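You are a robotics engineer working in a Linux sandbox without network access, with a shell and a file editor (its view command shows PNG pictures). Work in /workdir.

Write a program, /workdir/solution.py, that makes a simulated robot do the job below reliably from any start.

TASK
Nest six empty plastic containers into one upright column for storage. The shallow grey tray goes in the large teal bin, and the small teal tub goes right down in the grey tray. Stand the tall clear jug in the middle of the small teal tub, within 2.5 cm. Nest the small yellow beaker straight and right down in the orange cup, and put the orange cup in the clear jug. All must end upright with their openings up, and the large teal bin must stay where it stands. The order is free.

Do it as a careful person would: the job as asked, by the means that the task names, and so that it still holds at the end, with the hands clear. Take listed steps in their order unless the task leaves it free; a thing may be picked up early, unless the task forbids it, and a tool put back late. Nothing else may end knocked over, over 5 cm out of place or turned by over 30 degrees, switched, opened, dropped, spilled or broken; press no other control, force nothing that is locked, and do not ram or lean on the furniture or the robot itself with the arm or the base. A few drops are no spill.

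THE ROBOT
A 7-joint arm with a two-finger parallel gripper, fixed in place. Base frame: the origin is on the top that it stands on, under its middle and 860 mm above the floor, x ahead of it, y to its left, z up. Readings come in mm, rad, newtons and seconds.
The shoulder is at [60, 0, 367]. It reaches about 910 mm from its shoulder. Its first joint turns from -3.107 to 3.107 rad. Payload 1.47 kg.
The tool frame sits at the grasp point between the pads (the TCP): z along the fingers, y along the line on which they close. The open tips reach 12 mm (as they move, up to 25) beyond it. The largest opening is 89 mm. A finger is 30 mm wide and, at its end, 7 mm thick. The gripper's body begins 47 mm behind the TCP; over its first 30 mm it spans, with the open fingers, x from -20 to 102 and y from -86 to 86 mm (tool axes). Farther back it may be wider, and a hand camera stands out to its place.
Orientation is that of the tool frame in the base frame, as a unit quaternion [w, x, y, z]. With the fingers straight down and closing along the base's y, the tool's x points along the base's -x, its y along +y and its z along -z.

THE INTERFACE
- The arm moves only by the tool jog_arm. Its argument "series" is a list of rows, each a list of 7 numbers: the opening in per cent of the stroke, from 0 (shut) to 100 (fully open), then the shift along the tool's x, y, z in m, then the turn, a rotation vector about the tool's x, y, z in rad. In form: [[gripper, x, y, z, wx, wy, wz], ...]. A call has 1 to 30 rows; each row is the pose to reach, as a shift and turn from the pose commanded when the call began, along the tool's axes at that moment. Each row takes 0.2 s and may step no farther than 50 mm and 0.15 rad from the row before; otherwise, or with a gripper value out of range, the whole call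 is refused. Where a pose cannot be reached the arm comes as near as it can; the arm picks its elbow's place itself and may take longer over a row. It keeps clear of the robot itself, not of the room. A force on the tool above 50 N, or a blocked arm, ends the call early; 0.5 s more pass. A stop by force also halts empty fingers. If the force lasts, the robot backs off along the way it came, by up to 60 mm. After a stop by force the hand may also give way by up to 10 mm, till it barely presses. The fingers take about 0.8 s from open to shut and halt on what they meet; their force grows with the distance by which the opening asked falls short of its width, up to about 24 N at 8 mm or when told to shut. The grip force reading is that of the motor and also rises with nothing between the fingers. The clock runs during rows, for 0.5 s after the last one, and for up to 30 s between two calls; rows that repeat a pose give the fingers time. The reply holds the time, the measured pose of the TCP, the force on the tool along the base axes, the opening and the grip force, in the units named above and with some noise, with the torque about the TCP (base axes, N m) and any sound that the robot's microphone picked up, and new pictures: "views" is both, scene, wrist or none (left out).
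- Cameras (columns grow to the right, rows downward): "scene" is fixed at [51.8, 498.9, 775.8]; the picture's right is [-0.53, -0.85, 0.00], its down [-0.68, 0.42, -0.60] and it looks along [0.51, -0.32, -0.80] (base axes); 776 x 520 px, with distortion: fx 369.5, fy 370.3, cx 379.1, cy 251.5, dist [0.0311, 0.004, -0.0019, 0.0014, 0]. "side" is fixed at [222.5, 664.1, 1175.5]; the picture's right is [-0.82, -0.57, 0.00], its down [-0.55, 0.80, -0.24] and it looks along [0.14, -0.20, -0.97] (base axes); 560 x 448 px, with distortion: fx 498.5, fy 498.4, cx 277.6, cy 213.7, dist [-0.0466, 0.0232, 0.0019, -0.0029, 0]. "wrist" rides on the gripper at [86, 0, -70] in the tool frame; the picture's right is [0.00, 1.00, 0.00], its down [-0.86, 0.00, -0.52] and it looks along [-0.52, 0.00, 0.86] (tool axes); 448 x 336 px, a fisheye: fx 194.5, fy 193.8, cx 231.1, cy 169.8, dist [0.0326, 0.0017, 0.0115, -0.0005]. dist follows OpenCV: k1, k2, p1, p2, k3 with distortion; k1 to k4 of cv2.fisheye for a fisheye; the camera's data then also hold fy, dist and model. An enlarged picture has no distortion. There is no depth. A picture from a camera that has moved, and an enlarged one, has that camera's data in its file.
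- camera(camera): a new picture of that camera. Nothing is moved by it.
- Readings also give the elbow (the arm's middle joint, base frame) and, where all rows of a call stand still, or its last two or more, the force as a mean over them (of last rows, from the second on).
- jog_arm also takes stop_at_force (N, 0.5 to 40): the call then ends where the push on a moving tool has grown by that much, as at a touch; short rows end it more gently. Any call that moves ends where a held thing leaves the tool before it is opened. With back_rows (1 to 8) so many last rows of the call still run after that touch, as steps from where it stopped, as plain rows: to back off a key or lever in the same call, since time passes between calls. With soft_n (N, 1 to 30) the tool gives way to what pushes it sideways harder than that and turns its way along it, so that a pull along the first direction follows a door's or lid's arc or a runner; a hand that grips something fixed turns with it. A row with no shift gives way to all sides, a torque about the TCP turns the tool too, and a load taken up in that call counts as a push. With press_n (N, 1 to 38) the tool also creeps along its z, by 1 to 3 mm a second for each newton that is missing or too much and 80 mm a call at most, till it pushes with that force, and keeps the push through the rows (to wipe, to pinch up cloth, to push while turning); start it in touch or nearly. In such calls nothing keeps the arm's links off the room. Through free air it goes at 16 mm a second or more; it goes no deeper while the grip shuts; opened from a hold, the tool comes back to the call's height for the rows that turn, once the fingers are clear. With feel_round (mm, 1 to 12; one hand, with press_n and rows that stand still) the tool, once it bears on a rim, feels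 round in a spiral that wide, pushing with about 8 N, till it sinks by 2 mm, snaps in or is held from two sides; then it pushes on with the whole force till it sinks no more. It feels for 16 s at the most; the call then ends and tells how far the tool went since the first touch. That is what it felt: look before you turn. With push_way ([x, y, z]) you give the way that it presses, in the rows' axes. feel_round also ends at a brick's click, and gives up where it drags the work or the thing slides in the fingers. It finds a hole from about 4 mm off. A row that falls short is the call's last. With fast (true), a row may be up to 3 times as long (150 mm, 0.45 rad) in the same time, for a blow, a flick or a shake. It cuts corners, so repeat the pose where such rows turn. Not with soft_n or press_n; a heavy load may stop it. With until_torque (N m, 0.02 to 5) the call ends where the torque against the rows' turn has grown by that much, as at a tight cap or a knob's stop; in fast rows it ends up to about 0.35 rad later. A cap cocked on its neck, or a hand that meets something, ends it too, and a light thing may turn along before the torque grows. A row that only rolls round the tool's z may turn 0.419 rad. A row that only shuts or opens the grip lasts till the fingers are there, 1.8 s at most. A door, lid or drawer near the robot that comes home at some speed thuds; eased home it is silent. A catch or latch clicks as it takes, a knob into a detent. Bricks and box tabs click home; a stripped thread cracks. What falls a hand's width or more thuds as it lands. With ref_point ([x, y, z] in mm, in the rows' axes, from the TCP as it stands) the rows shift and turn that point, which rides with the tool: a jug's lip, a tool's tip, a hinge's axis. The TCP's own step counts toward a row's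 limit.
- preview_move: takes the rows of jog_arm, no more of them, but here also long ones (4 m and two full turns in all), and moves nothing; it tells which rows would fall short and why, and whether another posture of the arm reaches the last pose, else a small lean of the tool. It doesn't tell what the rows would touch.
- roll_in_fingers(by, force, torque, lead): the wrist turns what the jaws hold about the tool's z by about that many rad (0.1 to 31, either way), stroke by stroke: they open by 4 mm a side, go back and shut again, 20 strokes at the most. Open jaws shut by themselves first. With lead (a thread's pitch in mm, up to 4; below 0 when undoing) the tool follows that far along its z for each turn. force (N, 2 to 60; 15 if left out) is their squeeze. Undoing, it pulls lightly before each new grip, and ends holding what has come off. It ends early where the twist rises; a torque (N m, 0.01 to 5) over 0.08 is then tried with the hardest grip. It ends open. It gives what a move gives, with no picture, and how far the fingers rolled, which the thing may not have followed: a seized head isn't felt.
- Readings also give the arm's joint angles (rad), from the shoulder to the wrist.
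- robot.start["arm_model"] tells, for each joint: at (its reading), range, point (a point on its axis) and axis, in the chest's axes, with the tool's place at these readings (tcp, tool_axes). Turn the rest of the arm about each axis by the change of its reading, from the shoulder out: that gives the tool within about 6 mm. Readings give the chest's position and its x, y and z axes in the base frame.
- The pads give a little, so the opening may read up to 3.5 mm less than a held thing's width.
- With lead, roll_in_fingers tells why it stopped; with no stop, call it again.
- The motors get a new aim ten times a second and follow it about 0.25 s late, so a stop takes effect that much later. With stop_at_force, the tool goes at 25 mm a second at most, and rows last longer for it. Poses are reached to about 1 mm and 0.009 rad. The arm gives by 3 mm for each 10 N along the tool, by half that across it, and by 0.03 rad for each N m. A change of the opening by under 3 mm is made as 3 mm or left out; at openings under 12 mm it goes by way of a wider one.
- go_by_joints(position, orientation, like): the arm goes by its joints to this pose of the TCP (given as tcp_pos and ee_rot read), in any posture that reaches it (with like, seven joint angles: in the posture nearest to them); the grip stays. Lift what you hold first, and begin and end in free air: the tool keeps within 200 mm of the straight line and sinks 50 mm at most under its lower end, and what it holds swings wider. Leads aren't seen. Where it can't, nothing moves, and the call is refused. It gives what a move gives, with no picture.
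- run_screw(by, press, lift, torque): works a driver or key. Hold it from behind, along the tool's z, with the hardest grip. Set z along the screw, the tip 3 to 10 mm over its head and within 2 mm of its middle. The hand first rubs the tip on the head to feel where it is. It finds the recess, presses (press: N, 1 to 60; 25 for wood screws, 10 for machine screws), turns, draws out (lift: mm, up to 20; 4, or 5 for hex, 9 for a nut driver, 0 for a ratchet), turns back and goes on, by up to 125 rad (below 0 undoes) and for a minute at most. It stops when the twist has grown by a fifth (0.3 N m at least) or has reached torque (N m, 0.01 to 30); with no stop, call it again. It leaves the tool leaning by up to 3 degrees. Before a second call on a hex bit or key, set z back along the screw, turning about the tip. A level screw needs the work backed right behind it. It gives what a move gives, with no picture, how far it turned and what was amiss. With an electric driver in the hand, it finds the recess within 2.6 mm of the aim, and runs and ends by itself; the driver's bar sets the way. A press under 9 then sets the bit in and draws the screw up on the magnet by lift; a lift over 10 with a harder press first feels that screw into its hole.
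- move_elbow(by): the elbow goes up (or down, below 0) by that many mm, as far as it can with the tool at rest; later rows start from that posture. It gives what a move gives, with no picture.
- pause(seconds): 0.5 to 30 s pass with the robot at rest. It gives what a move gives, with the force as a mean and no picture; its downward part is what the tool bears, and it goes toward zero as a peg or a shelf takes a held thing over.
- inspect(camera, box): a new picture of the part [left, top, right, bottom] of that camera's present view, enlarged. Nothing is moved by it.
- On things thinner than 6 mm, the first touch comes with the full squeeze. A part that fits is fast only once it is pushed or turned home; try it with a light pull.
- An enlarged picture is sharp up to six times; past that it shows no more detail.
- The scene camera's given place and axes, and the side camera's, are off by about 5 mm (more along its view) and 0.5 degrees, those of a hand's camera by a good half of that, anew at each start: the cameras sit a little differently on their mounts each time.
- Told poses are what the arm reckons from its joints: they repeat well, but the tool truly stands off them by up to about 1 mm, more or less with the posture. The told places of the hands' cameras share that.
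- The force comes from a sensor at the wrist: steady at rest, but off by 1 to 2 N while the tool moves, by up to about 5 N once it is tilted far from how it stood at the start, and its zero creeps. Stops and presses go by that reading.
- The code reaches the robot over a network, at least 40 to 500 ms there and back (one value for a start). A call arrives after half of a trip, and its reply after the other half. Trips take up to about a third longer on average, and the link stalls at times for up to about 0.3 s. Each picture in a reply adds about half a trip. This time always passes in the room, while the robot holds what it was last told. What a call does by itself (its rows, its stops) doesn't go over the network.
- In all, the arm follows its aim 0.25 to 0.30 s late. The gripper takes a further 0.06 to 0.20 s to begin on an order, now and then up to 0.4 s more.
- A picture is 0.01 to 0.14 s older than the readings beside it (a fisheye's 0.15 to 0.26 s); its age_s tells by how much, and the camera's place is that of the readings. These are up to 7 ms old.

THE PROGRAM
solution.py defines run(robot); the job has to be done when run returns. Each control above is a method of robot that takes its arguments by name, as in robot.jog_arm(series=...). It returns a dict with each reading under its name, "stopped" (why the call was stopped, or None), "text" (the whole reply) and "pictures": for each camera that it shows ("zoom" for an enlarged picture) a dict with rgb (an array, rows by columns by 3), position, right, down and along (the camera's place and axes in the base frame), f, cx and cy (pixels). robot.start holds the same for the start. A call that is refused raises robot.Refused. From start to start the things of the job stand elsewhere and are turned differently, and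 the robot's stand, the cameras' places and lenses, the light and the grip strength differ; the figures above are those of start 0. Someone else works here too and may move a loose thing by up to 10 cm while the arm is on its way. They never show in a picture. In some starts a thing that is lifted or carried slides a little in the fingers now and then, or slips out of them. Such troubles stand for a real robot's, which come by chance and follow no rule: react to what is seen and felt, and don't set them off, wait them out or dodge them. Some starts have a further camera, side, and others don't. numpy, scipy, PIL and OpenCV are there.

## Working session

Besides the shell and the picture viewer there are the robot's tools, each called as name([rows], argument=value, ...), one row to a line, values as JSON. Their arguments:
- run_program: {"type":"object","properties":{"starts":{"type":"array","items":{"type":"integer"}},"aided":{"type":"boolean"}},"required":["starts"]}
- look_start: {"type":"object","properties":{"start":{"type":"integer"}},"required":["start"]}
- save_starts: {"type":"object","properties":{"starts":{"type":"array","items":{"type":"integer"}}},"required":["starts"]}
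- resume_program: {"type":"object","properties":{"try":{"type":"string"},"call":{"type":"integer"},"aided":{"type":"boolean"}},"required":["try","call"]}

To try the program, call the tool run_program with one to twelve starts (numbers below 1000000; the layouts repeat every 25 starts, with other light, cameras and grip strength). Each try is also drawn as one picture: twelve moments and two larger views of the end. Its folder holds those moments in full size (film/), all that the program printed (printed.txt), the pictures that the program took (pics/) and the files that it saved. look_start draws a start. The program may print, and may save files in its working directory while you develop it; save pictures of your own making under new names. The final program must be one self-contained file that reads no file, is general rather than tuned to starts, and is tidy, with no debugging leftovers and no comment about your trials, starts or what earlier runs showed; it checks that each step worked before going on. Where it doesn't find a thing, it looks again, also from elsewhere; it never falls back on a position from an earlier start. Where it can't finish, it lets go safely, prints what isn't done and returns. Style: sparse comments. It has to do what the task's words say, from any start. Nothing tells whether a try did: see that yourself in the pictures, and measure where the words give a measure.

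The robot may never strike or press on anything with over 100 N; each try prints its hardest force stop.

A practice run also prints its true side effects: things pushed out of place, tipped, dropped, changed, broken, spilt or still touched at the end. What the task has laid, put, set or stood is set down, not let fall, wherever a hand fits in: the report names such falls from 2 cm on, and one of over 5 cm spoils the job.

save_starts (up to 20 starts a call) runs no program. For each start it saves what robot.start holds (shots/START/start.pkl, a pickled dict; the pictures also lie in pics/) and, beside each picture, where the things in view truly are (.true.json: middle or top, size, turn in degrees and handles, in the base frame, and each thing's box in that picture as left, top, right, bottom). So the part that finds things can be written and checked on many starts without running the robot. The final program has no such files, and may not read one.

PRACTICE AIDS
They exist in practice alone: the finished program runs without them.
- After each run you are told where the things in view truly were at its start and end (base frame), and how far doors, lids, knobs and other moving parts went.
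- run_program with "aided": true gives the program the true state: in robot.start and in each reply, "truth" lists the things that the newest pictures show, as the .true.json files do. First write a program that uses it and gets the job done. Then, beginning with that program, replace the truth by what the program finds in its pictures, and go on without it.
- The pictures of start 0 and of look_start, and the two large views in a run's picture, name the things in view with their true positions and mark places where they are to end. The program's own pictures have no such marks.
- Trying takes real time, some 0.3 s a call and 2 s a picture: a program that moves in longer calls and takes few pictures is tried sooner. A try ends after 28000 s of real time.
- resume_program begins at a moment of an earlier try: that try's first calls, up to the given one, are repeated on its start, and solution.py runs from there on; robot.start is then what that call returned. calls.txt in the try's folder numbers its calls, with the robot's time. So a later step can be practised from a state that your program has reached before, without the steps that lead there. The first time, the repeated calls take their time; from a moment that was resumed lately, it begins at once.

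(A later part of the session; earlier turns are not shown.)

```bash
cd /workdir && md5sum solution.py && wc -l solution.py && ls runs | tail -30 && cat runs/041_start1035/printed.txt && cat runs/041_start1035/calls.txt | head -150
```

```text
24e726407ea6bcf1766883d7580ba3c5  solution.py
1396 solution.py
039_start1012
039_start1013
039_start1014
039_start1015
039_start1016
039_start1017
039_start1018
039_start1019
039_start1020
039_start1021
039_start1022
039_start1023
040_start1005
040_start1010
040_start1016
040_start1020
040_start233
040_start43
041_start1024
041_start1025
041_start1026
041_start1027
041_start1028
041_start1029
041_start1030
041_start1031
041_start1032
041_start1033
041_start1034
041_start1035
Trying again: the tray does not go down into the bin.
1 7.8 s jog_arm
2 9.3 s go_by_joints
3 9.5 s camera
4 12.1 s jog_arm
5 12.3 s camera
6 12.6 s camera
7 12.8 s camera
8 17.9 s jog_arm
9 18.1 s inspect
10 21.3 s jog_arm
11 21.5 s inspect
12 24.8 s jog_arm
13 25.0 s inspect
14 28.1 s jog_arm
15 28.2 s inspect
16 30.9 s jog_arm
17 31.1 s inspect
18 33.6 s jog_arm
19 33.8 s inspect
20 36.4 s jog_arm
21 36.5 s inspect
22 40.5 s jog_arm
23 40.7 s inspect
24 47.0 s jog_arm
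25 47.2 s inspect
26 51.2 s jog_arm
27 51.3 s inspect
28 53.9 s jog_arm
29 54.0 s inspect
30 57.1 s jog_arm
31 57.2 s inspect
32 60.2 s jog_arm
33 60.3 s camera
34 62.2 s jog_arm
35 64.0 s jog_arm
36 66.1 s jog_arm
37 68.0 s jog_arm
38 68.2 s camera
39 73.0 s jog_arm
40 73.2 s camera
41 75.2 s jog_arm
42 78.5 s jog_arm
43 80.5 s jog_arm
44 82.0 s jog_arm
45 84.0 s jog_arm
46 85.7 s jog_arm
47 88.7 s jog_arm
48 88.9 s inspect
49 91.5 s jog_arm
50 91.7 s inspect
51 94.3 s jog_arm
52 94.5 s inspect
53 97.6 s jog_arm
54 97.8 s camera
55 99.8 s jog_arm
56 101.7 s jog_arm
57 107.6 s jog_arm
58 109.6 s jog_arm
59 109.8 s camera
60 115.0 s jog_arm
61 115.2 s camera
62 117.3 s jog_arm
63 123.6 s jog_arm
64 125.5 s jog_arm
65 127.1 s jog_arm
66 129.0 s jog_arm
67 131.0 s jog_arm
68 132.9 s jog_arm
69 133.1 s inspect
70 137.3 s jog_arm
71 137.5 s inspect
72 140.8 s jog_arm
73 141.0 s inspect
74 147.8 s jog_arm
75 148.0 s camera
76 150.0 s jog_arm
77 152.4 s jog_arm
78 153.9 s jog_arm
79 155.8 s jog_arm
80 156.0 s camera
81 161.4 s jog_arm
82 161.6 s camera
83 163.9 s jog_arm
84 164.1 s camera
85 166.4 s jog_arm
86 166.6 s camera
87 169.1 s jog_arm
88 169.2 s camera
89 171.6 s jog_arm
90 175.2 s jog_arm
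91 177.1 s jog_arm
92 177.3 s camera
93 179.6 s jog_arm
94 183.2 s jog_arm
95 185.2 s jog_arm
96 185.4 s camera
97 187.7 s jog_arm
98 191.3 s jog_arm
99 193.2 s jog_arm
100 193.4 s camera
101 199.4 s jog_arm
102 201.5 s jog_arm
103 202.8 s jog_arm
104 204.8 s jog_arm
105 206.7 s jog_arm
106 212.1 s jog_arm
107 213.1 s go_by_joints
108 216.1 s jog_arm
109 216.2 s inspect
110 219.7 s jog_arm
111 219.9 s inspect
112 223.2 s jog_arm
113 223.4 s inspect
114 227.9 s jog_arm
115 228.0 s inspect
116 232.2 s jog_arm
117 232.4 s inspect
118 235.7 s jog_arm
119 235.9 s inspect
120 243.3 s jog_arm
121 243.5 s camera
122 245.5 s jog_arm
123 247.9 s jog_arm
124 249.4 s jog_arm
125 251.3 s jog_arm
126 251.5 s camera
127 257.0 s jog_arm
128 257.2 s camera
129 259.5 s jog_arm
130 259.7 s camera
131 262.1 s jog_arm
132 265.4 s jog_arm
133 267.8 s jog_arm
134 269.1 s jog_arm
135 271.0 s jog_arm
136 273.0 s jog_arm
137 277.8 s jog_arm
138 277.9 s inspect
139 280.1 s jog_arm
140 280.2 s inspect
141 284.4 s jog_arm
142 284.5 s inspect
143 287.7 s jog_arm
144 287.9 s inspect
145 296.8 s jog_arm
146 297.0 s camera
147 298.9 s jog_arm
148 301.1 s jog_arm
149 302.6 s jog_arm
150 304.5 s jog_arm
```

```bash
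cd /workdir && cat src/e_job.py
```

```text
# ---------------------------------------------------------------- the bench

# Slack of a fit along x, y and z and about them.
STANDING = (99, 99, 15, 0.05, 0.05, 99)
ASKEW = (99, 99, 30, 30, 30, 99)
NUDGED = (99, 99, 0.3, 0.05, 0.05, 99)
RESTING = (99, 99, 2, 0.05, 0.05, 99)
PINCHED = (50, 1.5, 50, 2, 50, 2)


class Bench:
    """What is known of the containers, and the looking that keeps it true.

    Poses are in the base frame; those of the load, outermost first, are in the tool frame.
    """

    def __init__(self, robot, arm):
        self.robot, self.arm = robot, arm
        self.poses = {}
        self.load = {}
        self.mount = np.eye(4)
        self.fixed = [camera for camera in ("scene", "side") if camera in robot.start["pictures"]]
        self.first = [View(picture, hand=self.hand()) for picture in robot.start["pictures"].values()]
        self.wide, self.wide_tool = View(robot.start["pictures"]["wrist"]), arm.pose
        self.seen = self.spare = self.home = None

    def hand(self):
        return apply(self.arm.pose, hand_points(round(self.arm.width)))

    def view(self, camera="wrist"):
        picture = self.robot.camera(camera=camera)["pictures"][camera]
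        return View(picture, self.mount if camera == "wrist" else np.eye(4), self.hand())

    def close_up(self, name):
        points = apply(self.wide_tool @ inv(self.arm.pose) @ self.poses[name], SHAPES[name].surface)
        pixels, size = self.wide.project(points), np.array(self.wide.rgb.shape[1::-1])
        corners = np.clip(pixels.min(0) - 18, 0, size - 40), np.clip(pixels.max(0) + 18, 40, size)
        picture = self.robot.inspect(camera="wrist", box=np.int32(corners).ravel().tolist())["pictures"]["zoom"]
        return View(picture, self.mount, self.hand())

    def contents(self, name):
        return [n for n in SHAPES if holds(name, n, self.poses)]

    def record(self, name, T):
        """Notes a container's pose; what it holds goes with it."""
        if name in self.poses:
            turned = heading(inv(self.poses[name]) @ T)
            T = T @ turn(z=-turned if SHAPES[name].round else np.pi * (abs(turned) > np.pi / 2))
            for n in self.contents(name):
                self.poses[n] = T @ inv(self.poses[name]) @ self.poses[n]
        self.poses[name] = T

    def fit(self, name, view, slack, span, T=None):
        shape, T = SHAPES[name], self.poses[name] if T is None else T
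        others = {n: P for n, P in self.poses.items() if n != name}
        others.update({n: self.arm.pose @ P for n, P in self.load.items()})
        if lying(T):
            return Fit(name, T, view, around(name, self.poses), shift(*shape.middle(T)), slack, span)
        slack = (*slack[:5], 0.05) if shape.round else slack
        return Fit(name, T, view, others, T @ shift(z=shape.height), slack, span)

    def measure(self, name, view):
        """The best fit near the container's last pose: standing, or else askew on other rims or on its side."""
        shape, T = SHAPES[name], self.poses[name]
        fits = [self.fit(name, view, STANDING, 20, T if lying(T) else upright(T))]
        if fits[0].support < 0.85 and not shape.round:
            sight = view.eye - shape.middle(T)
            fits += [self.fit(name, view, ASKEW, 20, shift(*sight * (z - T[2, 3]) / sight[2]) @ T)
                     for z in (T[2, 3], 20, 40, 60)]
            for _ in range(2):
                fits.append(self.fit(name, view, ASKEW, 12, max(fits, key=Fit.merit).pose))
        elif fits[0].support < 0.72 and name in SMALL:
            x, y, _ = shape.middle(T)
            fits += [self.fit(name, view, RESTING, 25, shape.on_side(x, y, yaw)) for yaw in TURNS[::3]]
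        return max(fits, key=Fit.merit)

    def riding(self):
        """Points on the hand and its load, in the tool frame."""
        points = [hand_points(round(width)) for width in {self.arm.width, max(self.arm.width, self.arm.opening)}]
        return np.vstack(points + [apply(P, SHAPES[n].surface) for n, P in self.load.items()])

    def travel(self, goal, least_height=0.0):
        legs = safe_route(self.arm.aim, self.arm.roll, goal, self.riding(), self.poses, least_height)
        self.arm.follow(legs, 32 if self.load else 42)

    def bring_camera(self, goal, least_height):
        self.arm.opening = STROKE
        with suppress(Short):
            self.travel(goal, least_height)

    def look(self, name, rolled=0.0):
        """Measures a container from close above; returns whether it is there."""
        for _ in range(3):
            before = self.poses[name]
            self.bring_camera(viewpoint(name, before, self.poses, rolled), 200)
            self.seen = self.close_up(name)
            fit = self.measure(name, self.seen)
            if fit.support < (0.55 if SHAPES[name].round else 0.65) or fit.count < 60 or fit.pose[2, 3] < -15:
                return False
            self.record(name, fit.pose)
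            if apart(before, self.poses[name])[0] < 15:
                break
        return True

    def station(self, azimuth, radius=380, height=450, tilt=5 * DEG):
        place = shift(SHOULDER[0]) @ turn(z=azimuth) @ shift(radius, 0, height)
        self.bring_camera(place @ turn(y=-tilt) @ FINGERS_DOWN, 400)

    def overview(self, azimuth):
        """Views of the bench in this direction, from two high poses of the hand and from the fixed cameras."""
        self.station(azimuth)
        self.arm.square_up()
        near = self.view()
        self.station(azimuth, 600, 430, 25 * DEG)
        return [near] + [self.view(camera) for camera in ("wrist", *self.fixed)]

    def find(self, names, azimuth):
        """Searches the bench for these containers, from further sides if need be."""
        missing = list(names)
        for aside in (0, 0.6, -0.6):
            views = self.overview(azimuth + aside)
            guesses = {name: candidates(name, views) for name in missing}
            for name, poses in guesses.items():
                self.record(name, poses[0])
            missing = [name for name, poses in guesses.items() if not any(self.holds_up(name, T) for T in poses)]
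            if not missing:
                return
        raise Lost(f"not found: {', '.join(missing)}")

    def holds_up(self, name, T):
        self.record(name, T)
        try:
            return self.look(name)
        except NoWay:
            return False

    def survey(self):
        azimuths = [polar(candidates(name, self.first, count=1)[0])[1] for name in SHAPES]
        self.find(SHAPES, np.median(azimuths) + 0.1)
        self.calibrate()
        for T in self.poses.values():
            T[2, 3] = 0
        self.spare, self.home = self.poses["tub"], self.poses["bin"]

    def calibrate(self):
        """Finds how the hand's camera sits on its mount: views of the cup from three sides have to agree."""
        for _ in range(3):
            slopes, misses = [], []
            for rolled in (0.0, 1.6, -1.6):
                if self.look("cup", rolled):
                    slopes.append(np.hstack([-self.seen.pose[:3, :3], np.eye(3, 2)]))
                    misses.append(self.poses["cup"][:3, 3])
            if len(slopes) == 3:
                answer, misfit = np.linalg.lstsq(np.vstack(slopes), np.concatenate(misses), rcond=None)[:2]
                if misfit.sum() < 12:
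                    self.mount = shift(*answer[:3])
                    return
            self.confirm("cup")
        raise Lost("the hand's camera gives no consistent views of the cup")

    def shows(self, inner):
        """Whether the last close view shows this container inside the one that was looked at."""
        level = self.fit(inner, self.seen, RESTING, 30).pose
        fit = max(self.fit(inner, self.seen, STANDING, 20), self.fit(inner, self.seen, STANDING, 4, level),
                  key=lambda fit: fit.support)
        if fit.support < 0.6 or fit.count < 30:
            return False
        self.record(inner, fit.pose)
        return True

    def confirm(self, name):
        """Measures a container afresh, with a cup or beaker in it, and searches for what is not there."""
        azimuth = polar(self.poses[name])[1]
        if name == "tray" and holds("tray", "tub", self.poses):
            return
        if not self.look(name):
            self.find([name], azimuth)
        if SHAPES[name].round and not lying(self.poses[name]):
            for inner in self.contents(name):
                if not (self.shows(inner) or any(self.look(name, r) and self.shows(inner) for r in (1.2, -1.2))):
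                    self.find([inner], azimuth)
                    self.confirm(inner)
                    break

    def review(self):
        """Measures everything afresh."""
        self.station(polar(self.arm.aim)[1])
        self.arm.square_up()
        for name in ("bin", "tub", "tray", "jug", "cup", "beaker"):
            if not any(holds(outer, name, self.poses) for outer in ("jug", "cup")):
                self.confirm(name)

    def bin_moved(self):
        if self.home is None:
            return False
        with suppress(Trouble, self.robot.Refused):
            self.look("bin")
        return np.linalg.norm((self.poses["bin"] - self.home)[:2, 3]) > 25

    def spot(self, name):
        """Finds a container that has been moved a little, without travelling; returns whether it did."""
        views = [self.view(camera) for camera in ("wrist", *self.fixed)]
        for T in candidates(name, views, self.poses[name][:2, 3], (300, 300)):
            fit = self.fit(name, views[0], STANDING, 16, T)
            if fit.support > 0.6 and fit.count > 50:
                self.record(name, fit.pose)
                return True
        return False


# ---------------------------------------------------------------- the job

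SAG = {"tray": 42, "tub": 42, "jug": 25}


class Job:
    def __init__(self, robot):
        self.arm = Arm(robot)
        self.bench = Bench(robot, self.arm)
        self.poses = self.bench.poses
        self.troubles = (Trouble, robot.Refused)
        self.grip = None
        self.tried = []
        self.wary = True

    def seated(self, name, into):
        if not holds(into, name, self.poses):
            return False
        local = inv(self.poses[into]) @ self.poses[name]
        centred = name != "jug" or np.hypot(*local[:2, 3]) < 15
        return centred and local[2, 3] < FLOOR + 4 and slant(self.poses[name]) < 4 * DEG

    def unfinished(self):
        return [(name, into) for name, into in STEPS if not self.seated(name, into)]

    def rise(self):
        """Goes straight up until the fingers are clear of the containers around them."""
        here = self.arm.aim
        tops = [T[2, 3] + SHAPES[n].height for n, T in self.poses.items()
                if SHAPES[n].outside(apply(inv(T), here[:3, 3])) < 100]
        height = max(tops, default=0) + 55 - here[2, 3]
        if height > 25:
            self.arm.follow([[shift(z=20) @ here]], 8)
        if height > 0:
            self.arm.move(shift(z=height) @ here)

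    def hover(self, name):
        """Brings the open fingers just above the grip, and makes sure that nothing below them has been moved."""
        bench, grip = self.bench, self.grip
        self.arm.opening = grip.jaws.wide
        for _ in range(3):
            try:
                bench.travel(grip.off(), 190 * (self.arm.aim[2, 3] > 190))
            except (NoWay, Short):
                raise Trouble(f"the hand does not get to the {name}")
            view, before = bench.view(), self.poses[name]
            fit = bench.fit(name, view, RESTING, 12)
            if fit.count < 40 and not self.wary:
                break
            if fit.support < 0.47 or fit.count < 40:
                raise Trouble(f"the {name} is not below the fingers")
            bench.record(name, fit.pose)
            grip.tool = self.poses[name] @ inv(before) @ grip.tool
            if posture(grip.tool)[0] > WRIST_RANGE[1] + 2:
                raise Trouble(f"the {name} has been moved")
            if apart(before, self.poses[name])[0] < 5:
                break
        for other, T in around(name, self.poses).items():
            nested = any(holds(outer, other, self.poses) for outer in self.poses)
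            if self.wary and not nested and apart(T, grip.tool)[0] < 300:
                fit = bench.fit(other, view, NUDGED, 10)
                if fit.count > 80 and fit.support < 0.11:
                    raise Trouble(f"the {other} has been moved")

    def pick(self, name):
        arm, grip, jaws = self.arm, self.grip, self.grip.jaws
        arm.move(grip.off(12))
        if arm.feel(grip.tool, 5) or apart(arm.pose, grip.tool)[0] > 6:
            arm.move(grip.off(12), 10)
            raise Trouble(f"the hand does not get down to the {name}")
        arm.jaws(0)
        if not jaws.least < arm.width < jaws.most:
            arm.jaws(max(jaws.wide, arm.width + 8))
            arm.move(grip.off(12), 10)
            raise Trouble(f"the fingers did not shut on the {name}")
        taken = inv(grip.hold) @ inv(self.poses[name])
        self.bench.load = {n: taken @ self.poses.pop(n) for n in [name] + self.bench.contents(name)}
        arm.holding = True
        if lying(arm.aim @ self.bench.load[name]):
            grip.tool = way_out(arm.aim, self.bench.riding(), self.poses)
            arm.move(grip.tool, 12)
        arm.move(shift(z=25) @ arm.aim, 12)

    def watch_load(self, name, view):
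        """Measures how the container sits in the fingers."""
        tool, load = self.arm.pose, self.bench.load
        fits = [Fit(name, tool @ load[name], view, self.poses, tool, PINCHED, span) for span in (4, 10, 25)]
        fit = max(fits, key=lambda fit: fit.support - 0.005 * np.linalg.norm(fit.change))
        if fit.support < 0.22:
            raise Trouble(f"the {name} sits badly in the fingers")
        slid = inv(tool) @ fit.pose @ inv(load[name])
        load.update({n: slid @ P for n, P in load.items()})

    def watch_target(self, into, view):
        """Checks that the container below is still where it was measured."""
        fit = self.bench.fit(into, view, NUDGED, 8)
        if fit.count > 60 and fit.support < 0.3:
            self.arm.move(shift(z=110) @ self.arm.aim)
            if not self.bench.spot(into):
                raise Trouble(f"the {into} has been moved")
        elif fit.count > 60 and fit.support > 0.5 and (SHAPES[into].round or apart(fit.start, fit.pose)[0] > 4):
            self.bench.record(into, fit.pose)

    def watch(self, name, into):
        view = self.bench.view()
        self.watch_load(name, view)
        self.watch_target(into, view)

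    def approach(self, name, into):
        """The tool's poses with the load in its seat, and just clear of the rims over it."""
        hold = inv(self.bench.load[name])
        seat = best_seat(name, into, hold, self.grip.jaws.loose, self.poses, self.arm.aim)[1]
        if seat is None:
            raise Trouble(f"there is no way to seat the {name}")
        top = max(apply(T, SHAPES[n].surface)[:, 2].max() for n, T in self.poses.items()
                  if n == into or holds(n, into, self.poses))
        return seat @ hold, shift(z=top + 14 - apply(seat, SHAPES[name].surface)[:, 2].min()) @ seat @ hold

    def carry(self, name, into):
        """Takes the load over its seat, high enough to clear the rims even if it sags in the fingers on the way."""
        self.watch_load(name, self.bench.view())
        high = shift(z=SAG.get(name, 0)) @ self.approach(name, into)[1]
        self.bench.travel(high, high[2, 3])
        self.watch(name, into)

    def line_up(self, name, into):
        """Corrects until the load is just over its seat; returns the tool's pose at the seat."""
        for _ in range(6):
            goal, above = self.approach(name, into)
            off, angle = apart(self.arm.aim, above)
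            if off < 4 and angle < 2 * DEG:
                self.arm.move(above)
                return goal
            self.bench.travel(above)
            self.watch(name, into)
        raise Trouble(f"the {name} does not stay in line with the {into}")

    def insert(self, name, into):
        arm = self.arm
        for _ in range(3):
            goal = self.line_up(name, into)
            above = arm.aim
            if not arm.feel(shift(z=9) @ goal, 5):
                # In the jug the hand would touch first, and its knuckles need room to spread.
                tight = name == "cup"
                if arm.feel(shift(z=-2 if tight else -5) @ goal, 2, 3) and tight:
                    arm.move(shift(z=2) @ arm.aim)
                return
            arm.move(above)
            self.watch(name, into)
        raise Trouble(f"the {name} does not go down into the {into}")

    def set_down(self):
        """Lowers the load until it bears on something."""
        lowest = min(apply(self.arm.aim @ P, SHAPES[n].surface)[:, 2].min() for n, P in self.bench.load.items())
        self.arm.feel(shift(z=-lowest - 10) @ self.arm.aim, 3, 3)

    def release(self):
        """Lets go, and expects the load to stand upright on the floor below it."""
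        arm, load = self.arm, self.bench.load
        name, held = next(iter(load.items()))
        x, y, _ = SHAPES[name].middle(arm.pose @ held)
        floors = [T[2, 3] + FLOOR for n, T in self.poses.items() if holds(n, name, {n: T, name: shift(x, y, T[2, 3])})]
        standing = shift(x, y, max(floors, default=0)) @ turn(z=heading(arm.pose @ held))
        self.poses.update({n: standing @ inv(held) @ P for n, P in load.items()})
        self.bench.load, arm.holding = {}, False
        arm.jaws(max(self.grip.jaws.loose, arm.width + 5))

    def take(self, name, into):
        self.grip = best_grip(name, into, self.poses, self.tried)
        self.tried.append(self.grip.tool)
        self.hover(name)
        self.pick(name)

    def put_on_bench(self, name, places):
        self.take(name, places)
        try:
            self.bench.travel(shift(z=25) @ self.grip.seat @ self.grip.hold)
        except (NoWay, Short):
            raise Trouble(f"the {name} cannot be put down from this grip")
        self.set_down()
        self.release()
        self.rise()
        self.bench.confirm(name)

    def make_room(self, name):
        """Nests the boxes first, and then stands the nearest round container where the tub stood."""
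        for step in self.unfinished():
            if not SHAPES[step[0]].round:
                self.nest(*step)
        nearest = min({"jug", "cup"} - {name}, key=lambda n: apart(self.poses[n], self.poses[name])[0])
        self.bench.confirm(nearest)
        self.put_on_bench(nearest, [(self.bench.spare @ turn(z=yaw), 0.0) for yaw in TURNS])
        self.bench.spare = None

    def stand_up(self, name):
        try:
            self.put_on_bench(name, bench_seats(name, self.poses))
        except NoWay:
            if self.bench.spare is None:
                raise
            self.make_room(name)

    def nest(self, name, into):
        tall_neighbour = ["jug"] * bool(apart(self.poses["jug"], self.poses[name])[0] < 260)
        for part in dict.fromkeys([into, *tall_neighbour, name]):
            self.bench.confirm(part)
            if lying(self.poses[part]):
                self.stand_up(part)
                return
        self.take(name, into)
        self.carry(name, into)
        self.insert(name, into)
        self.release()
        self.rise()
        if name == "jug":
            self.bench.look(into)
        self.bench.confirm(into if name in SMALL else name)
        if not self.seated(name, into):
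            raise Trouble(f"the {name} is not seated in the {into}")

    def recover(self):
        """Puts back what is still held, and gets the hand clear."""
        with suppress(*self.troubles):
            if self.arm.holding:
                self.bench.travel(shift(z=30) @ self.grip.tool)
        with suppress(*self.troubles):
            if self.arm.holding:
                self.set_down()
        with suppress(*self.troubles):
            if self.bench.load:
                self.release()
            self.rise()

    def run(self):
        look, surveyed, dead_ends = self.bench.survey, False, 0
        for _ in range(30):
            try:
                if look:
                    look()
                look, surveyed = None, True
                if not self.unfinished():
                    return
                self.nest(*self.unfinished()[0])
                self.wary, dead_ends = True, 0
            except self.troubles as trouble:
                self.recover()
                dead_ends += isinstance(trouble, NoWay)
                if dead_ends > 3:
                    raise Lost(trouble)
                print(f"Trying again: {trouble}.")
                look, self.wary = self.bench.review if surveyed else self.bench.survey, False
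        raise Lost("too many attempts")


def run(robot):
    job = Job(robot)
    try:
        job.run()
    except Lost as reason:
        print(f"Stopped: {reason}.")
    for name, into in job.unfinished():
        print(f"Not done: the {name} is not seated in the {into}.")
    if job.bench.bin_moved():
        print("Not done: the bin has not stayed where it stood.")
```

```bash
cd /workdir && ls runs/041_start1035 runs/041_start1035/pics runs/041_start1035/film | head -120; cat src/d_arm.py
```

```text
runs/041_start1035:
calls.txt
film
film.png
pics
printed.txt
solution.py

runs/041_start1035/film:
00_0s.png
01_18s.png
02_47s.png
03_66s.png
04_84s.png
05_115s.png
06_141s.png
07_183s.png
08_216s.png
09_257s.png
10_322s.png
11_377s.png

runs/041_start1035/pics:
000_scene.json
000_scene.png
000_side.json
000_side.png
000_wrist.json
000_wrist.png
004_wrist.json
004_wrist.png
006_wrist.json
006_wrist.png
007_scene.json
007_scene.png
008_side.json
008_side.png
011_zoom.json
011_zoom.png
013_zoom.json
013_zoom.png
016_zoom.json
016_zoom.png
018_zoom.json
018_zoom.png
021_zoom.json
021_zoom.png
023_zoom.json
023_zoom.png
026_zoom.json
026_zoom.png
028_zoom.json
028_zoom.png
031_zoom.json
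031_zoom.png
033_zoom.json
033_zoom.png
036_zoom.json
036_zoom.png
038_zoom.json
038_zoom.png
041_wrist.json
041_wrist.png
047_wrist.json
047_wrist.png
050_wrist.json
050_wrist.png
060_zoom.json
060_zoom.png
063_zoom.json
063_zoom.png
065_zoom.json
065_zoom.png
068_wrist.json
068_wrist.png
074_wrist.json
074_wrist.png
077_wrist.json
077_wrist.png
087_zoom.json
087_zoom.png
089_zoom.json
089_zoom.png
092_zoom.json
092_zoom.png
094_wrist.json
094_wrist.png
100_wrist.json
100_wrist.png
103_wrist.json
103_wrist.png
105_wrist.json
105_wrist.png
107_wrist.json
107_wrist.png
109_wrist.json
109_wrist.png
114_wrist.json
114_wrist.png
119_wrist.json
119_wrist.png
124_wrist.json
124_wrist.png
135_zoom.json
135_zoom.png
137_zoom.json
137_zoom.png
139_zoom.json
139_zoom.png
142_zoom.json
142_zoom.png
144_zoom.json
144_zoom.png
146_zoom.json
146_zoom.png
149_wrist.json
149_wrist.png
154_wrist.json
154_wrist.png
157_wrist.json

# ---------------------------------------------------------------- the arm

class Arm:
    def __init__(self, robot):
        self.robot = robot
        self.reading = robot.start
        self.aim = self.pose
        self.opening = STROKE
        self.holding = False

    @property
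    def pose(self):
        w, x, y, z = self.reading["ee_rot"]
        T = shift(*self.reading["tcp_pos"])
        T[:3, :3] = Rotation.from_quat([x, y, z, w]).as_matrix()
        return T

    @property
    def width(self):
        return self.reading["gripper_width"]

    @property
    def roll(self):
        """The hand's roll, on the side of the last joint's stop where that joint is now."""
        last = self.reading["joint angles"][6]
        return wrap(roll(self.aim) + last) - last

    def send(self, poses, **options):
        """Runs through the poses, one a row; returns why the arm stopped early, if it did."""
        for first in range(0, len(poses), 30):
            part, back = poses[first:first + 30], inv(self.aim)
            rows = [[100 * self.opening / STROKE, *((back @ T)[:3, 3] / 1000), *rotvec(back @ T)] for T in part]
            self.reading = self.robot.jog_arm(series=np.array(rows).tolist(), **options)
            stopped = self.reading["stopped"]
            # Rows count from the commanded pose, which is only known through the measured one.
            off, angle = apart(part[-1], self.pose)
            self.aim = blend(part[-1], self.pose, 1 if stopped or off > 4 or angle > 0.04 else 0.3)
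            if self.holding and (self.width < 1 or "left the tool" in (stopped or "")):
                self.holding = False
                raise Trouble("the load slipped out of the fingers")
            if stopped or off > 12 or angle > 0.08:
                return stopped
        return None

    def follow(self, legs, step=40.0):
        """Follows each leg with a soft start and stop, at up to step mm a row."""
        rows, here = [], self.aim
        for leg in legs:
            way = [here] + leg
            lengths = [max(d / step, angle / (0.0033 * step), 1e-6) for d, angle in map(apart, way, way[1:])]
            marks = np.concatenate([[0], np.cumsum(lengths)])
            speeds = [0.25, 0.6] + [1.0] * max(0, int(np.ceil(marks[-1] - 1.7))) + [0.6, 0.25]
            for s in np.cumsum(speeds) / sum(speeds) * marks[-1]:
                k = min(np.searchsorted(marks, s, "right"), len(way) - 1) - 1
                rows.append(blend(way[k], way[k + 1], (s - marks[k]) / lengths[k]))
            here = leg[-1]
        stopped = self.send(rows + [here])
        if stopped:
            raise Trouble(stopped)
        off, angle = apart(here, self.pose)
        if off > 5 or angle > 0.05:
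            raise Short("the arm fell short")

    def move(self, goal, step=25.0):
        self.follow([[goal]], step)

    def square_up(self):
        """Brings the elbow over the line of reach, where it keeps clear of the stand. The hand must be high up."""
        x, y, z, w = Rotation.from_matrix(self.aim[:3, :3]).as_quat()
        with suppress(self.robot.Refused):
            self.reading = self.robot.go_by_joints(position=self.aim[:3, 3].tolist(), orientation=[w, x, y, z],
                                                   like=[polar(self.aim)[1], -0.3, 0, 2.0, 0, 1.3, 0])
            self.aim = self.pose

    def feel(self, goal, step=4.0, force=4.0):
        """Goes straight to the goal, unless it touches something first; returns whether it did."""
        off, angle = apart(self.aim, goal)
        count = int(max(off / step, angle / 0.03)) + 1
        way = [blend(self.aim, goal, k / count) for k in range(1, count + 1)]
        return self.send(way, stop_at_force=force) is not None

    def jaws(self, opening):
        self.opening = float(np.clip(opening, 0, STROKE))
        self.send([self.aim] * 2)
```

View /workdir/runs/041_start1035/film.png

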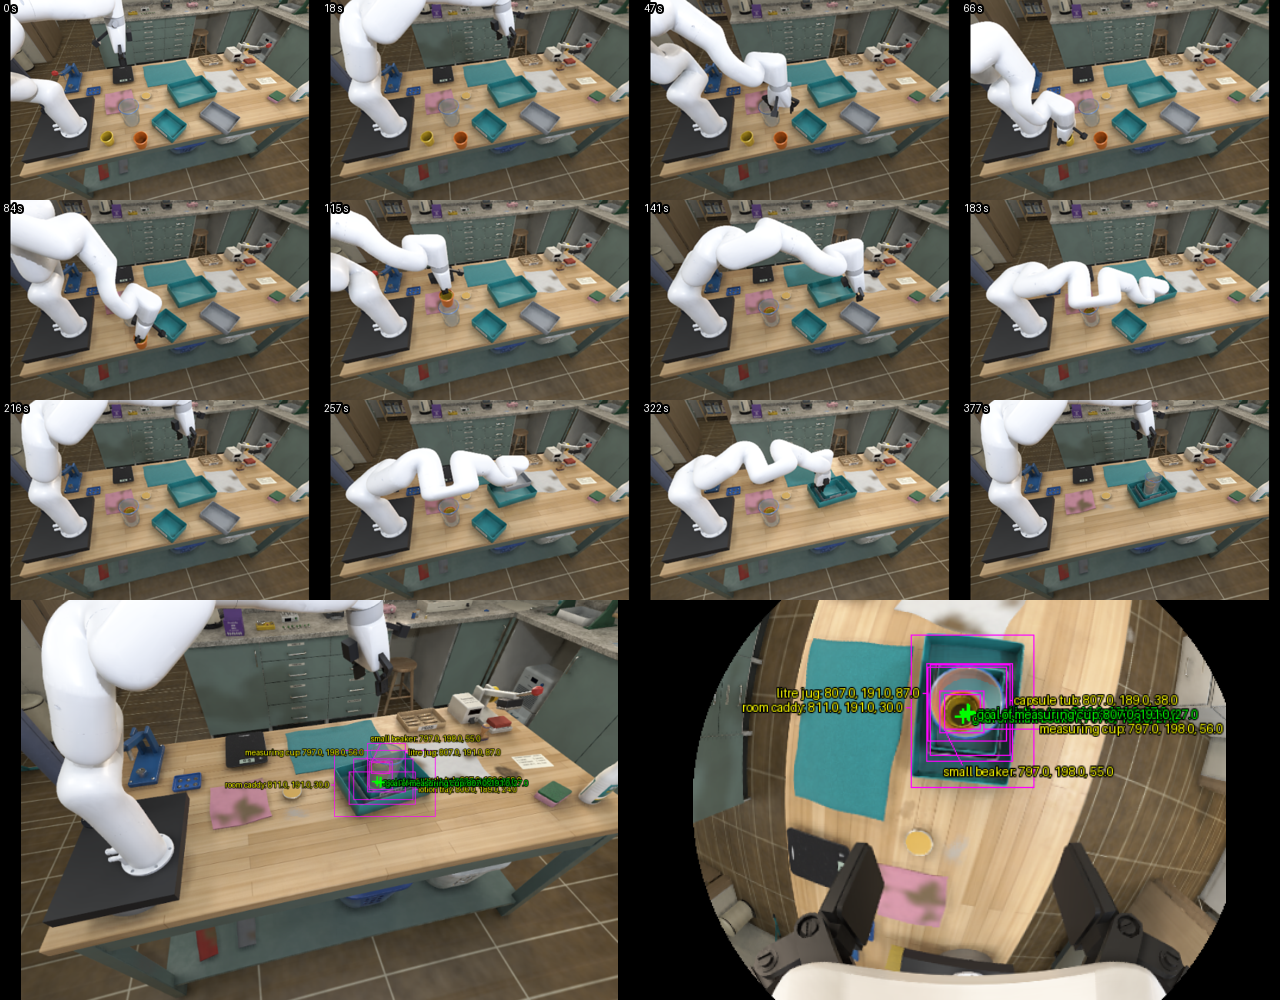

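```bash
cd /workdir && python3 -c "
from PIL import Image
names=['094','100','103','105','107','109','114','119','124','149','154','157']
ims=[Image.open(f'runs/041_start1035/pics/{n}_wrist.png').convert('RGB') for n in names]
W,H=ims[0].size
S=Image.new('RGB',(W*4,H*3))
for i,im in enumerate(ims): S.paste(im,((i%4)*W,(i//4)*H))
S.save('/tmp/m1035.png')
"
```

```text
(no output)
```

View /tmp/m1035.png

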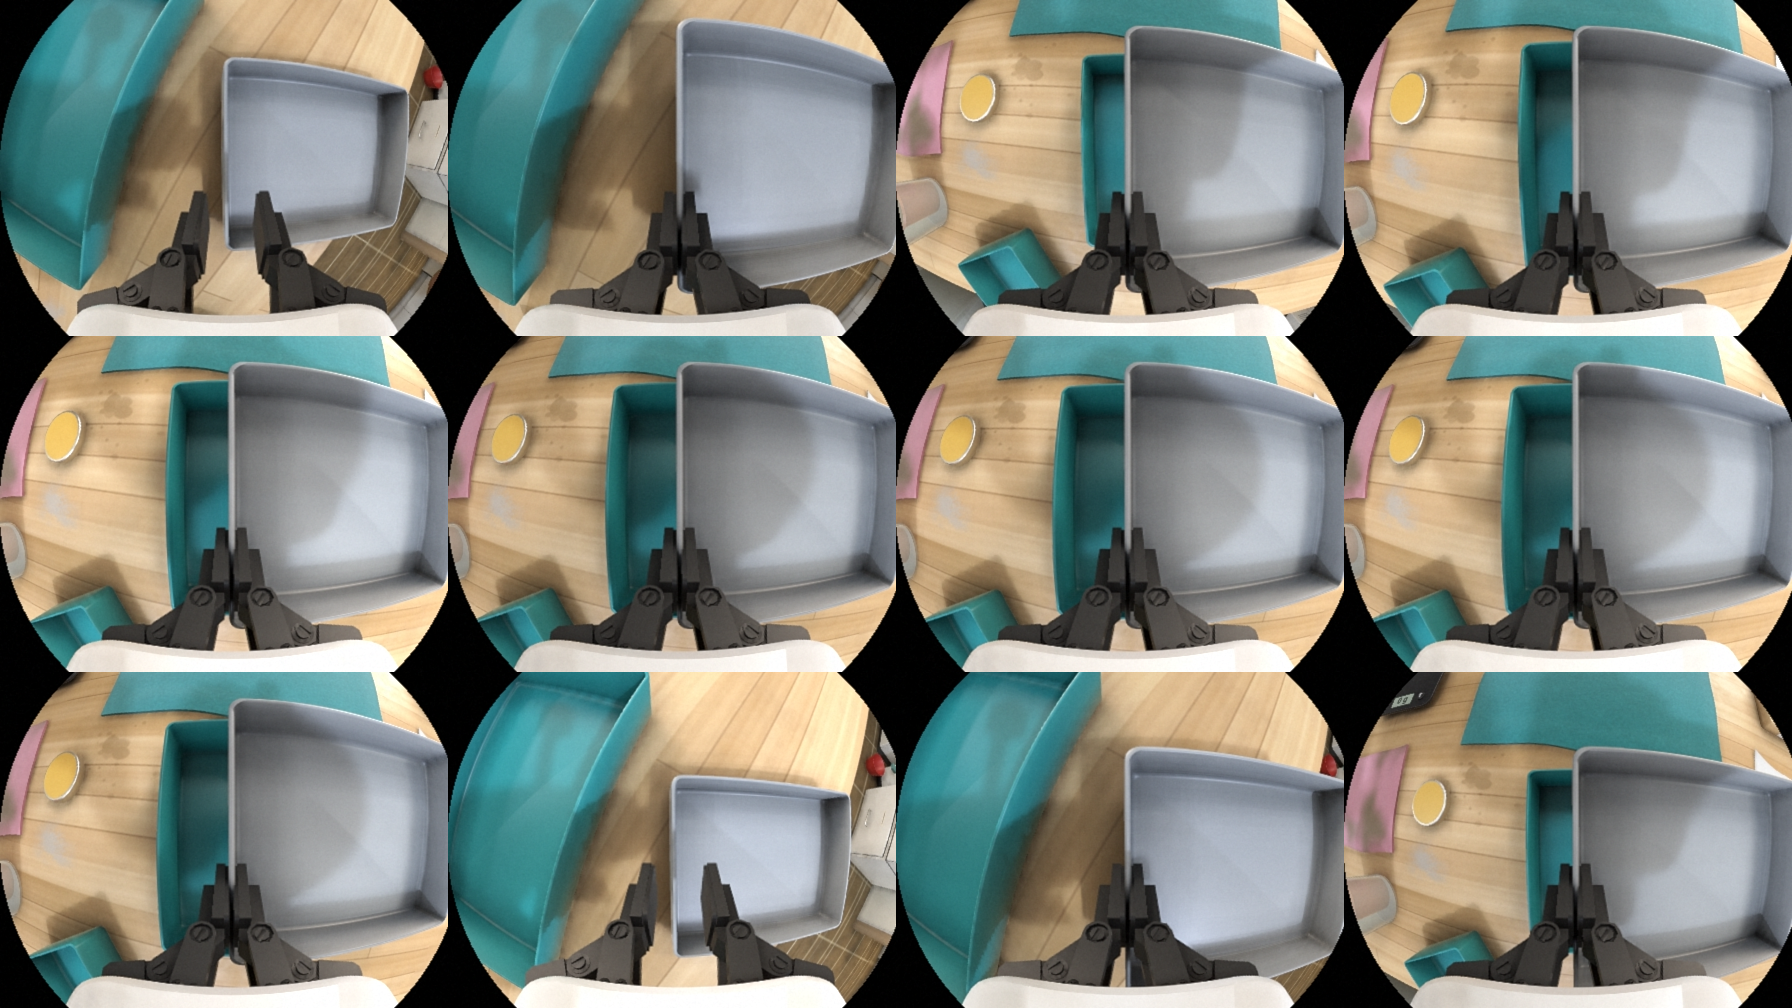

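```bash
cd /workdir && cp solution.py /tmp/final_041.py && cat build.sh && cat show.sh && sh build.sh dev && diff /tmp/final_041.py solution.py | head -120
```

```text
cd /workdir; cat src/a_geom.py src/b_plan.py src/c_vision.py src/d_arm.py src/e_job.py > solution.py
[ "$1" = dev ] && cat src/z_dev.py >> solution.py
python3 -c "import ast;ast.parse(open('solution.py').read())"; wc -l solution.py
cut -c1-170 runs/$1/say.txt | sed 's/  */ /g' | grep -v " look \| square_up\|> \[-\?0\.\|as much as was asked\|RAISED in nest\|line_up\|release\|-> goal\|-> (\[\| pick "
1464 solution.py
1396a1397,1464
> 
> 
> import pickle, traceback, sys, time
> TRUE={'bin':'room caddy','tray':'lotion tray','tub':'capsule tub','jug':'litre jug','cup':'measuring cup','beaker':'small beaker'}
> def wrist_distance(T): return posture(T)[0]
> LOG=[]; ST={'job':None,'truth':{},'depth':0,'last':None}
> def say(*a):
>     j=ST['job']; print('%4.0f'%(j.arm.reading['time'] if j else 0),*a,file=open('say.txt','a'))
> def brief(T): return '%s y%.0f t%.1f'%(np.round(T[:3,3],1),heading(T)/DEG,slant(T)/DEG)
> def tru(n):
>     t=ST['truth'].get(TRUE[n]); return ' TRUE %s y%d t%d'%(t['centre'],t['yaw'],t['tilt']) if t else ''
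> class Spy:
>     def __init__(s,r):
>         s.r=r; s.start=dict(r.start); s.Refused=r.Refused
>         if 'wrist' not in (s.start.get('pictures') or {}): s.start['pictures']={c:r.camera(camera=c)['pictures'][c] for c in ('scene','wrist')}
>     def keep(s,o,cam):
>         for t in o.get('truth') or []:
>             if 'size' in t: ST['truth'][t['name']]=t
>         c=list(o['pictures'].values())[0]; j=ST['job']; f=sys._getframe(3)
>         tag=f.f_code.co_name+' '+str(f.f_locals.get('name',''))
>         LOG.append(dict(tag=tag,cam=cam,meta={k:v for k,v in c.items() if k!='rgb'},png=cv2.imencode('.png',c['rgb'])[1],truth=o.get('truth'),tool=j.arm.pose,width=j.arm.width,poses=dict(j.poses),load=dict(j.bench.load),mount=j.bench.mount,time=j.arm.reading['time']))
>         return o
>     def camera(s,**k): return s.keep(s.r.camera(**k),k['camera'])
>     def inspect(s,**k): return s.keep(s.r.inspect(**k),k['camera'])
>     def jog_arm(s,**k):
>         o=s.r.jog_arm(**k)
>         if o['stopped']: say('   stop:',o['stopped'][:90],o['tcp_pos'],o['wrist_force'],o['gripper_width'],o.get('sound') or '')
>         return o
>     def __getattr__(s,k): return getattr(s.r,k)
> _fit=Fit.__init__
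> def fit_init(s,name,T,*a):
>     _fit(s,name,T,*a); f=sys._getframe(1)
>     while f.f_code.co_name in('fit','<genexpr>','<listcomp>','measure'): f=f.f_back
>     P=s.pose@shift(z=SHAPES[name].height/2)
>     if f.f_code.co_name=='hover' and name!=f.f_locals['name'] and (s.support>.4 or s.count<80): return
>     say('  fit #%d %s %s s%.2f n%d'%(len(LOG)-1,f.f_code.co_name,name,s.support,s.count),np.round(s.change,1),brief(P),tru(name))
> Fit.__init__=fit_init
> def trace(cls,m,after=None):
>     g=getattr(cls,m)
>     def w(s,*a,**k):
>         say(m,*[x for x in a if isinstance(x,(str,list)) and len(x)<9])
>         try: r=g(s,*a,**k)
>         except Exception as e: say('  RAISED in',m,repr(e)); raise
>         if after: say('  ->',after(s,r,*a))
>         return r
>     setattr(cls,m,w)
> trace(Arm,'square_up',lambda s,r:np.round(s.reading['joint angles'],1)); trace(Job,'nest'); trace(Job,'recover'); trace(Job,'stand_up'); trace(Job,'make_room'); trace(Bench,'review'); trace(Bench,'find'); trace(Bench,'spot')
> trace(Bench,'calibrate',lambda s,r:(np.round(s.mount[:3,3],1),np.round(rotvec(s.mount)/DEG,2)))
> trace(Job,'hover',lambda s,_,*a:(lambda g:'grip cost %.1f roll %.0f slant %.0f/%.0f wd %.0f hold %s'%(g.cost,roll(g.tool)/DEG,slant(g.tool@FINGERS_DOWN)/DEG,slant(g.hold@FINGERS_DOWN)/DEG,wrist_distance(g.tool),np.round(g.hold[:3,3])))(s.grip))
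> trace(Job,'pick',lambda s,r,*a:(s.arm.width,s.arm.reading['wrist_force']))
> trace(Job,'line_up',lambda s,r,*a:'goal %s wd %.0f'%(np.round(r[:3,3],1),wrist_distance(r)))
> trace(Job,'release',lambda s,r,*a:(s.arm.reading['tcp_pos'],s.arm.reading['wrist_force']))
> _follow=Arm.follow
> def follow(s,legs,*a):
>     try: _follow(s,legs,*a)
>     except Short:
>         say('   SHORT',np.round(apart(legs[-1][-1],s.pose),2),np.round(s.reading['joint angles'],2),'wd %.0f'%posture(s.pose)[0],s.reading['text'].split('elbow')[-1][:200].replace('\n',' | ')); raise
> Arm.follow=follow
> _Job=Job.__init__
> def job_init(s,r): _Job(s,r); ST['job']=s
> Job.__init__=job_init
> _run=run
> def run(robot):
>     t0=time.process_time()
>     try: _run(Spy(robot))
>     except Exception: traceback.print_exc(file=sys.stdout); say(traceback.format_exc())
>     finally:
>         j=ST['job']; say('END cpu %.0f'%(time.process_time()-t0),j.unfinished(),{n:brief(T) for n,T in j.poses.items()}); pickle.dump(LOG,open('log.pkl','wb'))
```

resume_program(try="041_start1035", call=68, aided=true)

```text
start 1035: the program ran to its end; ended at 399 s after 139 calls; force stops 0; side effects: none; picture: runs/042_start1035/film.png
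truly, at the start (base frame, mm): lotion tray middle [898.0, -63.0, 20.0], turned 122.0 degrees; room caddy middle [811.0, 191.0, 30.0], turned -172.0 degrees; capsule tub middle [571.0, -55.0, 30.0], turned -58.0 degrees; litre jug middle [358.0, 43.0, 75.0], turned -127.0 degrees; small beaker middle [219.0, -74.0, 35.0], turned 92.0 degrees; measuring cup middle [395.0, -126.0, 40.0], turned 179.0 degrees; face cloth middle [288.0, 227.0, 3.0], its own corners [[381.0, 337.0, 3.0], [184.0, 322.0, 3.0], [198.0, 124.0, 3.0], [395.0, 139.0, 3.0]], 100% lying open; open wax tin middle [480.0, 230.0, 7.0], turned 180.0 degrees
truly, at the end (base frame, mm): lotion tray middle [800.0, 187.0, 24.0], turned -172.0 degrees; room caddy middle [811.0, 191.0, 30.0], turned -172.0 degrees; capsule tub middle [803.0, 187.0, 38.0], turned 8.0 degrees; litre jug middle [801.0, 184.0, 87.0], turned -159.0 degrees; small beaker middle [807.0, 194.0, 55.0], turned 89.0 degrees; measuring cup middle [807.0, 194.0, 56.0], turned 177.0 degrees
truly, parts that move: table scale tare button slides from 0 (shut) to 2 (open) mm: -0 at the start, -0 to -0 on the way, -0 at the end
Trying again: there is no way to seat the tray.
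```

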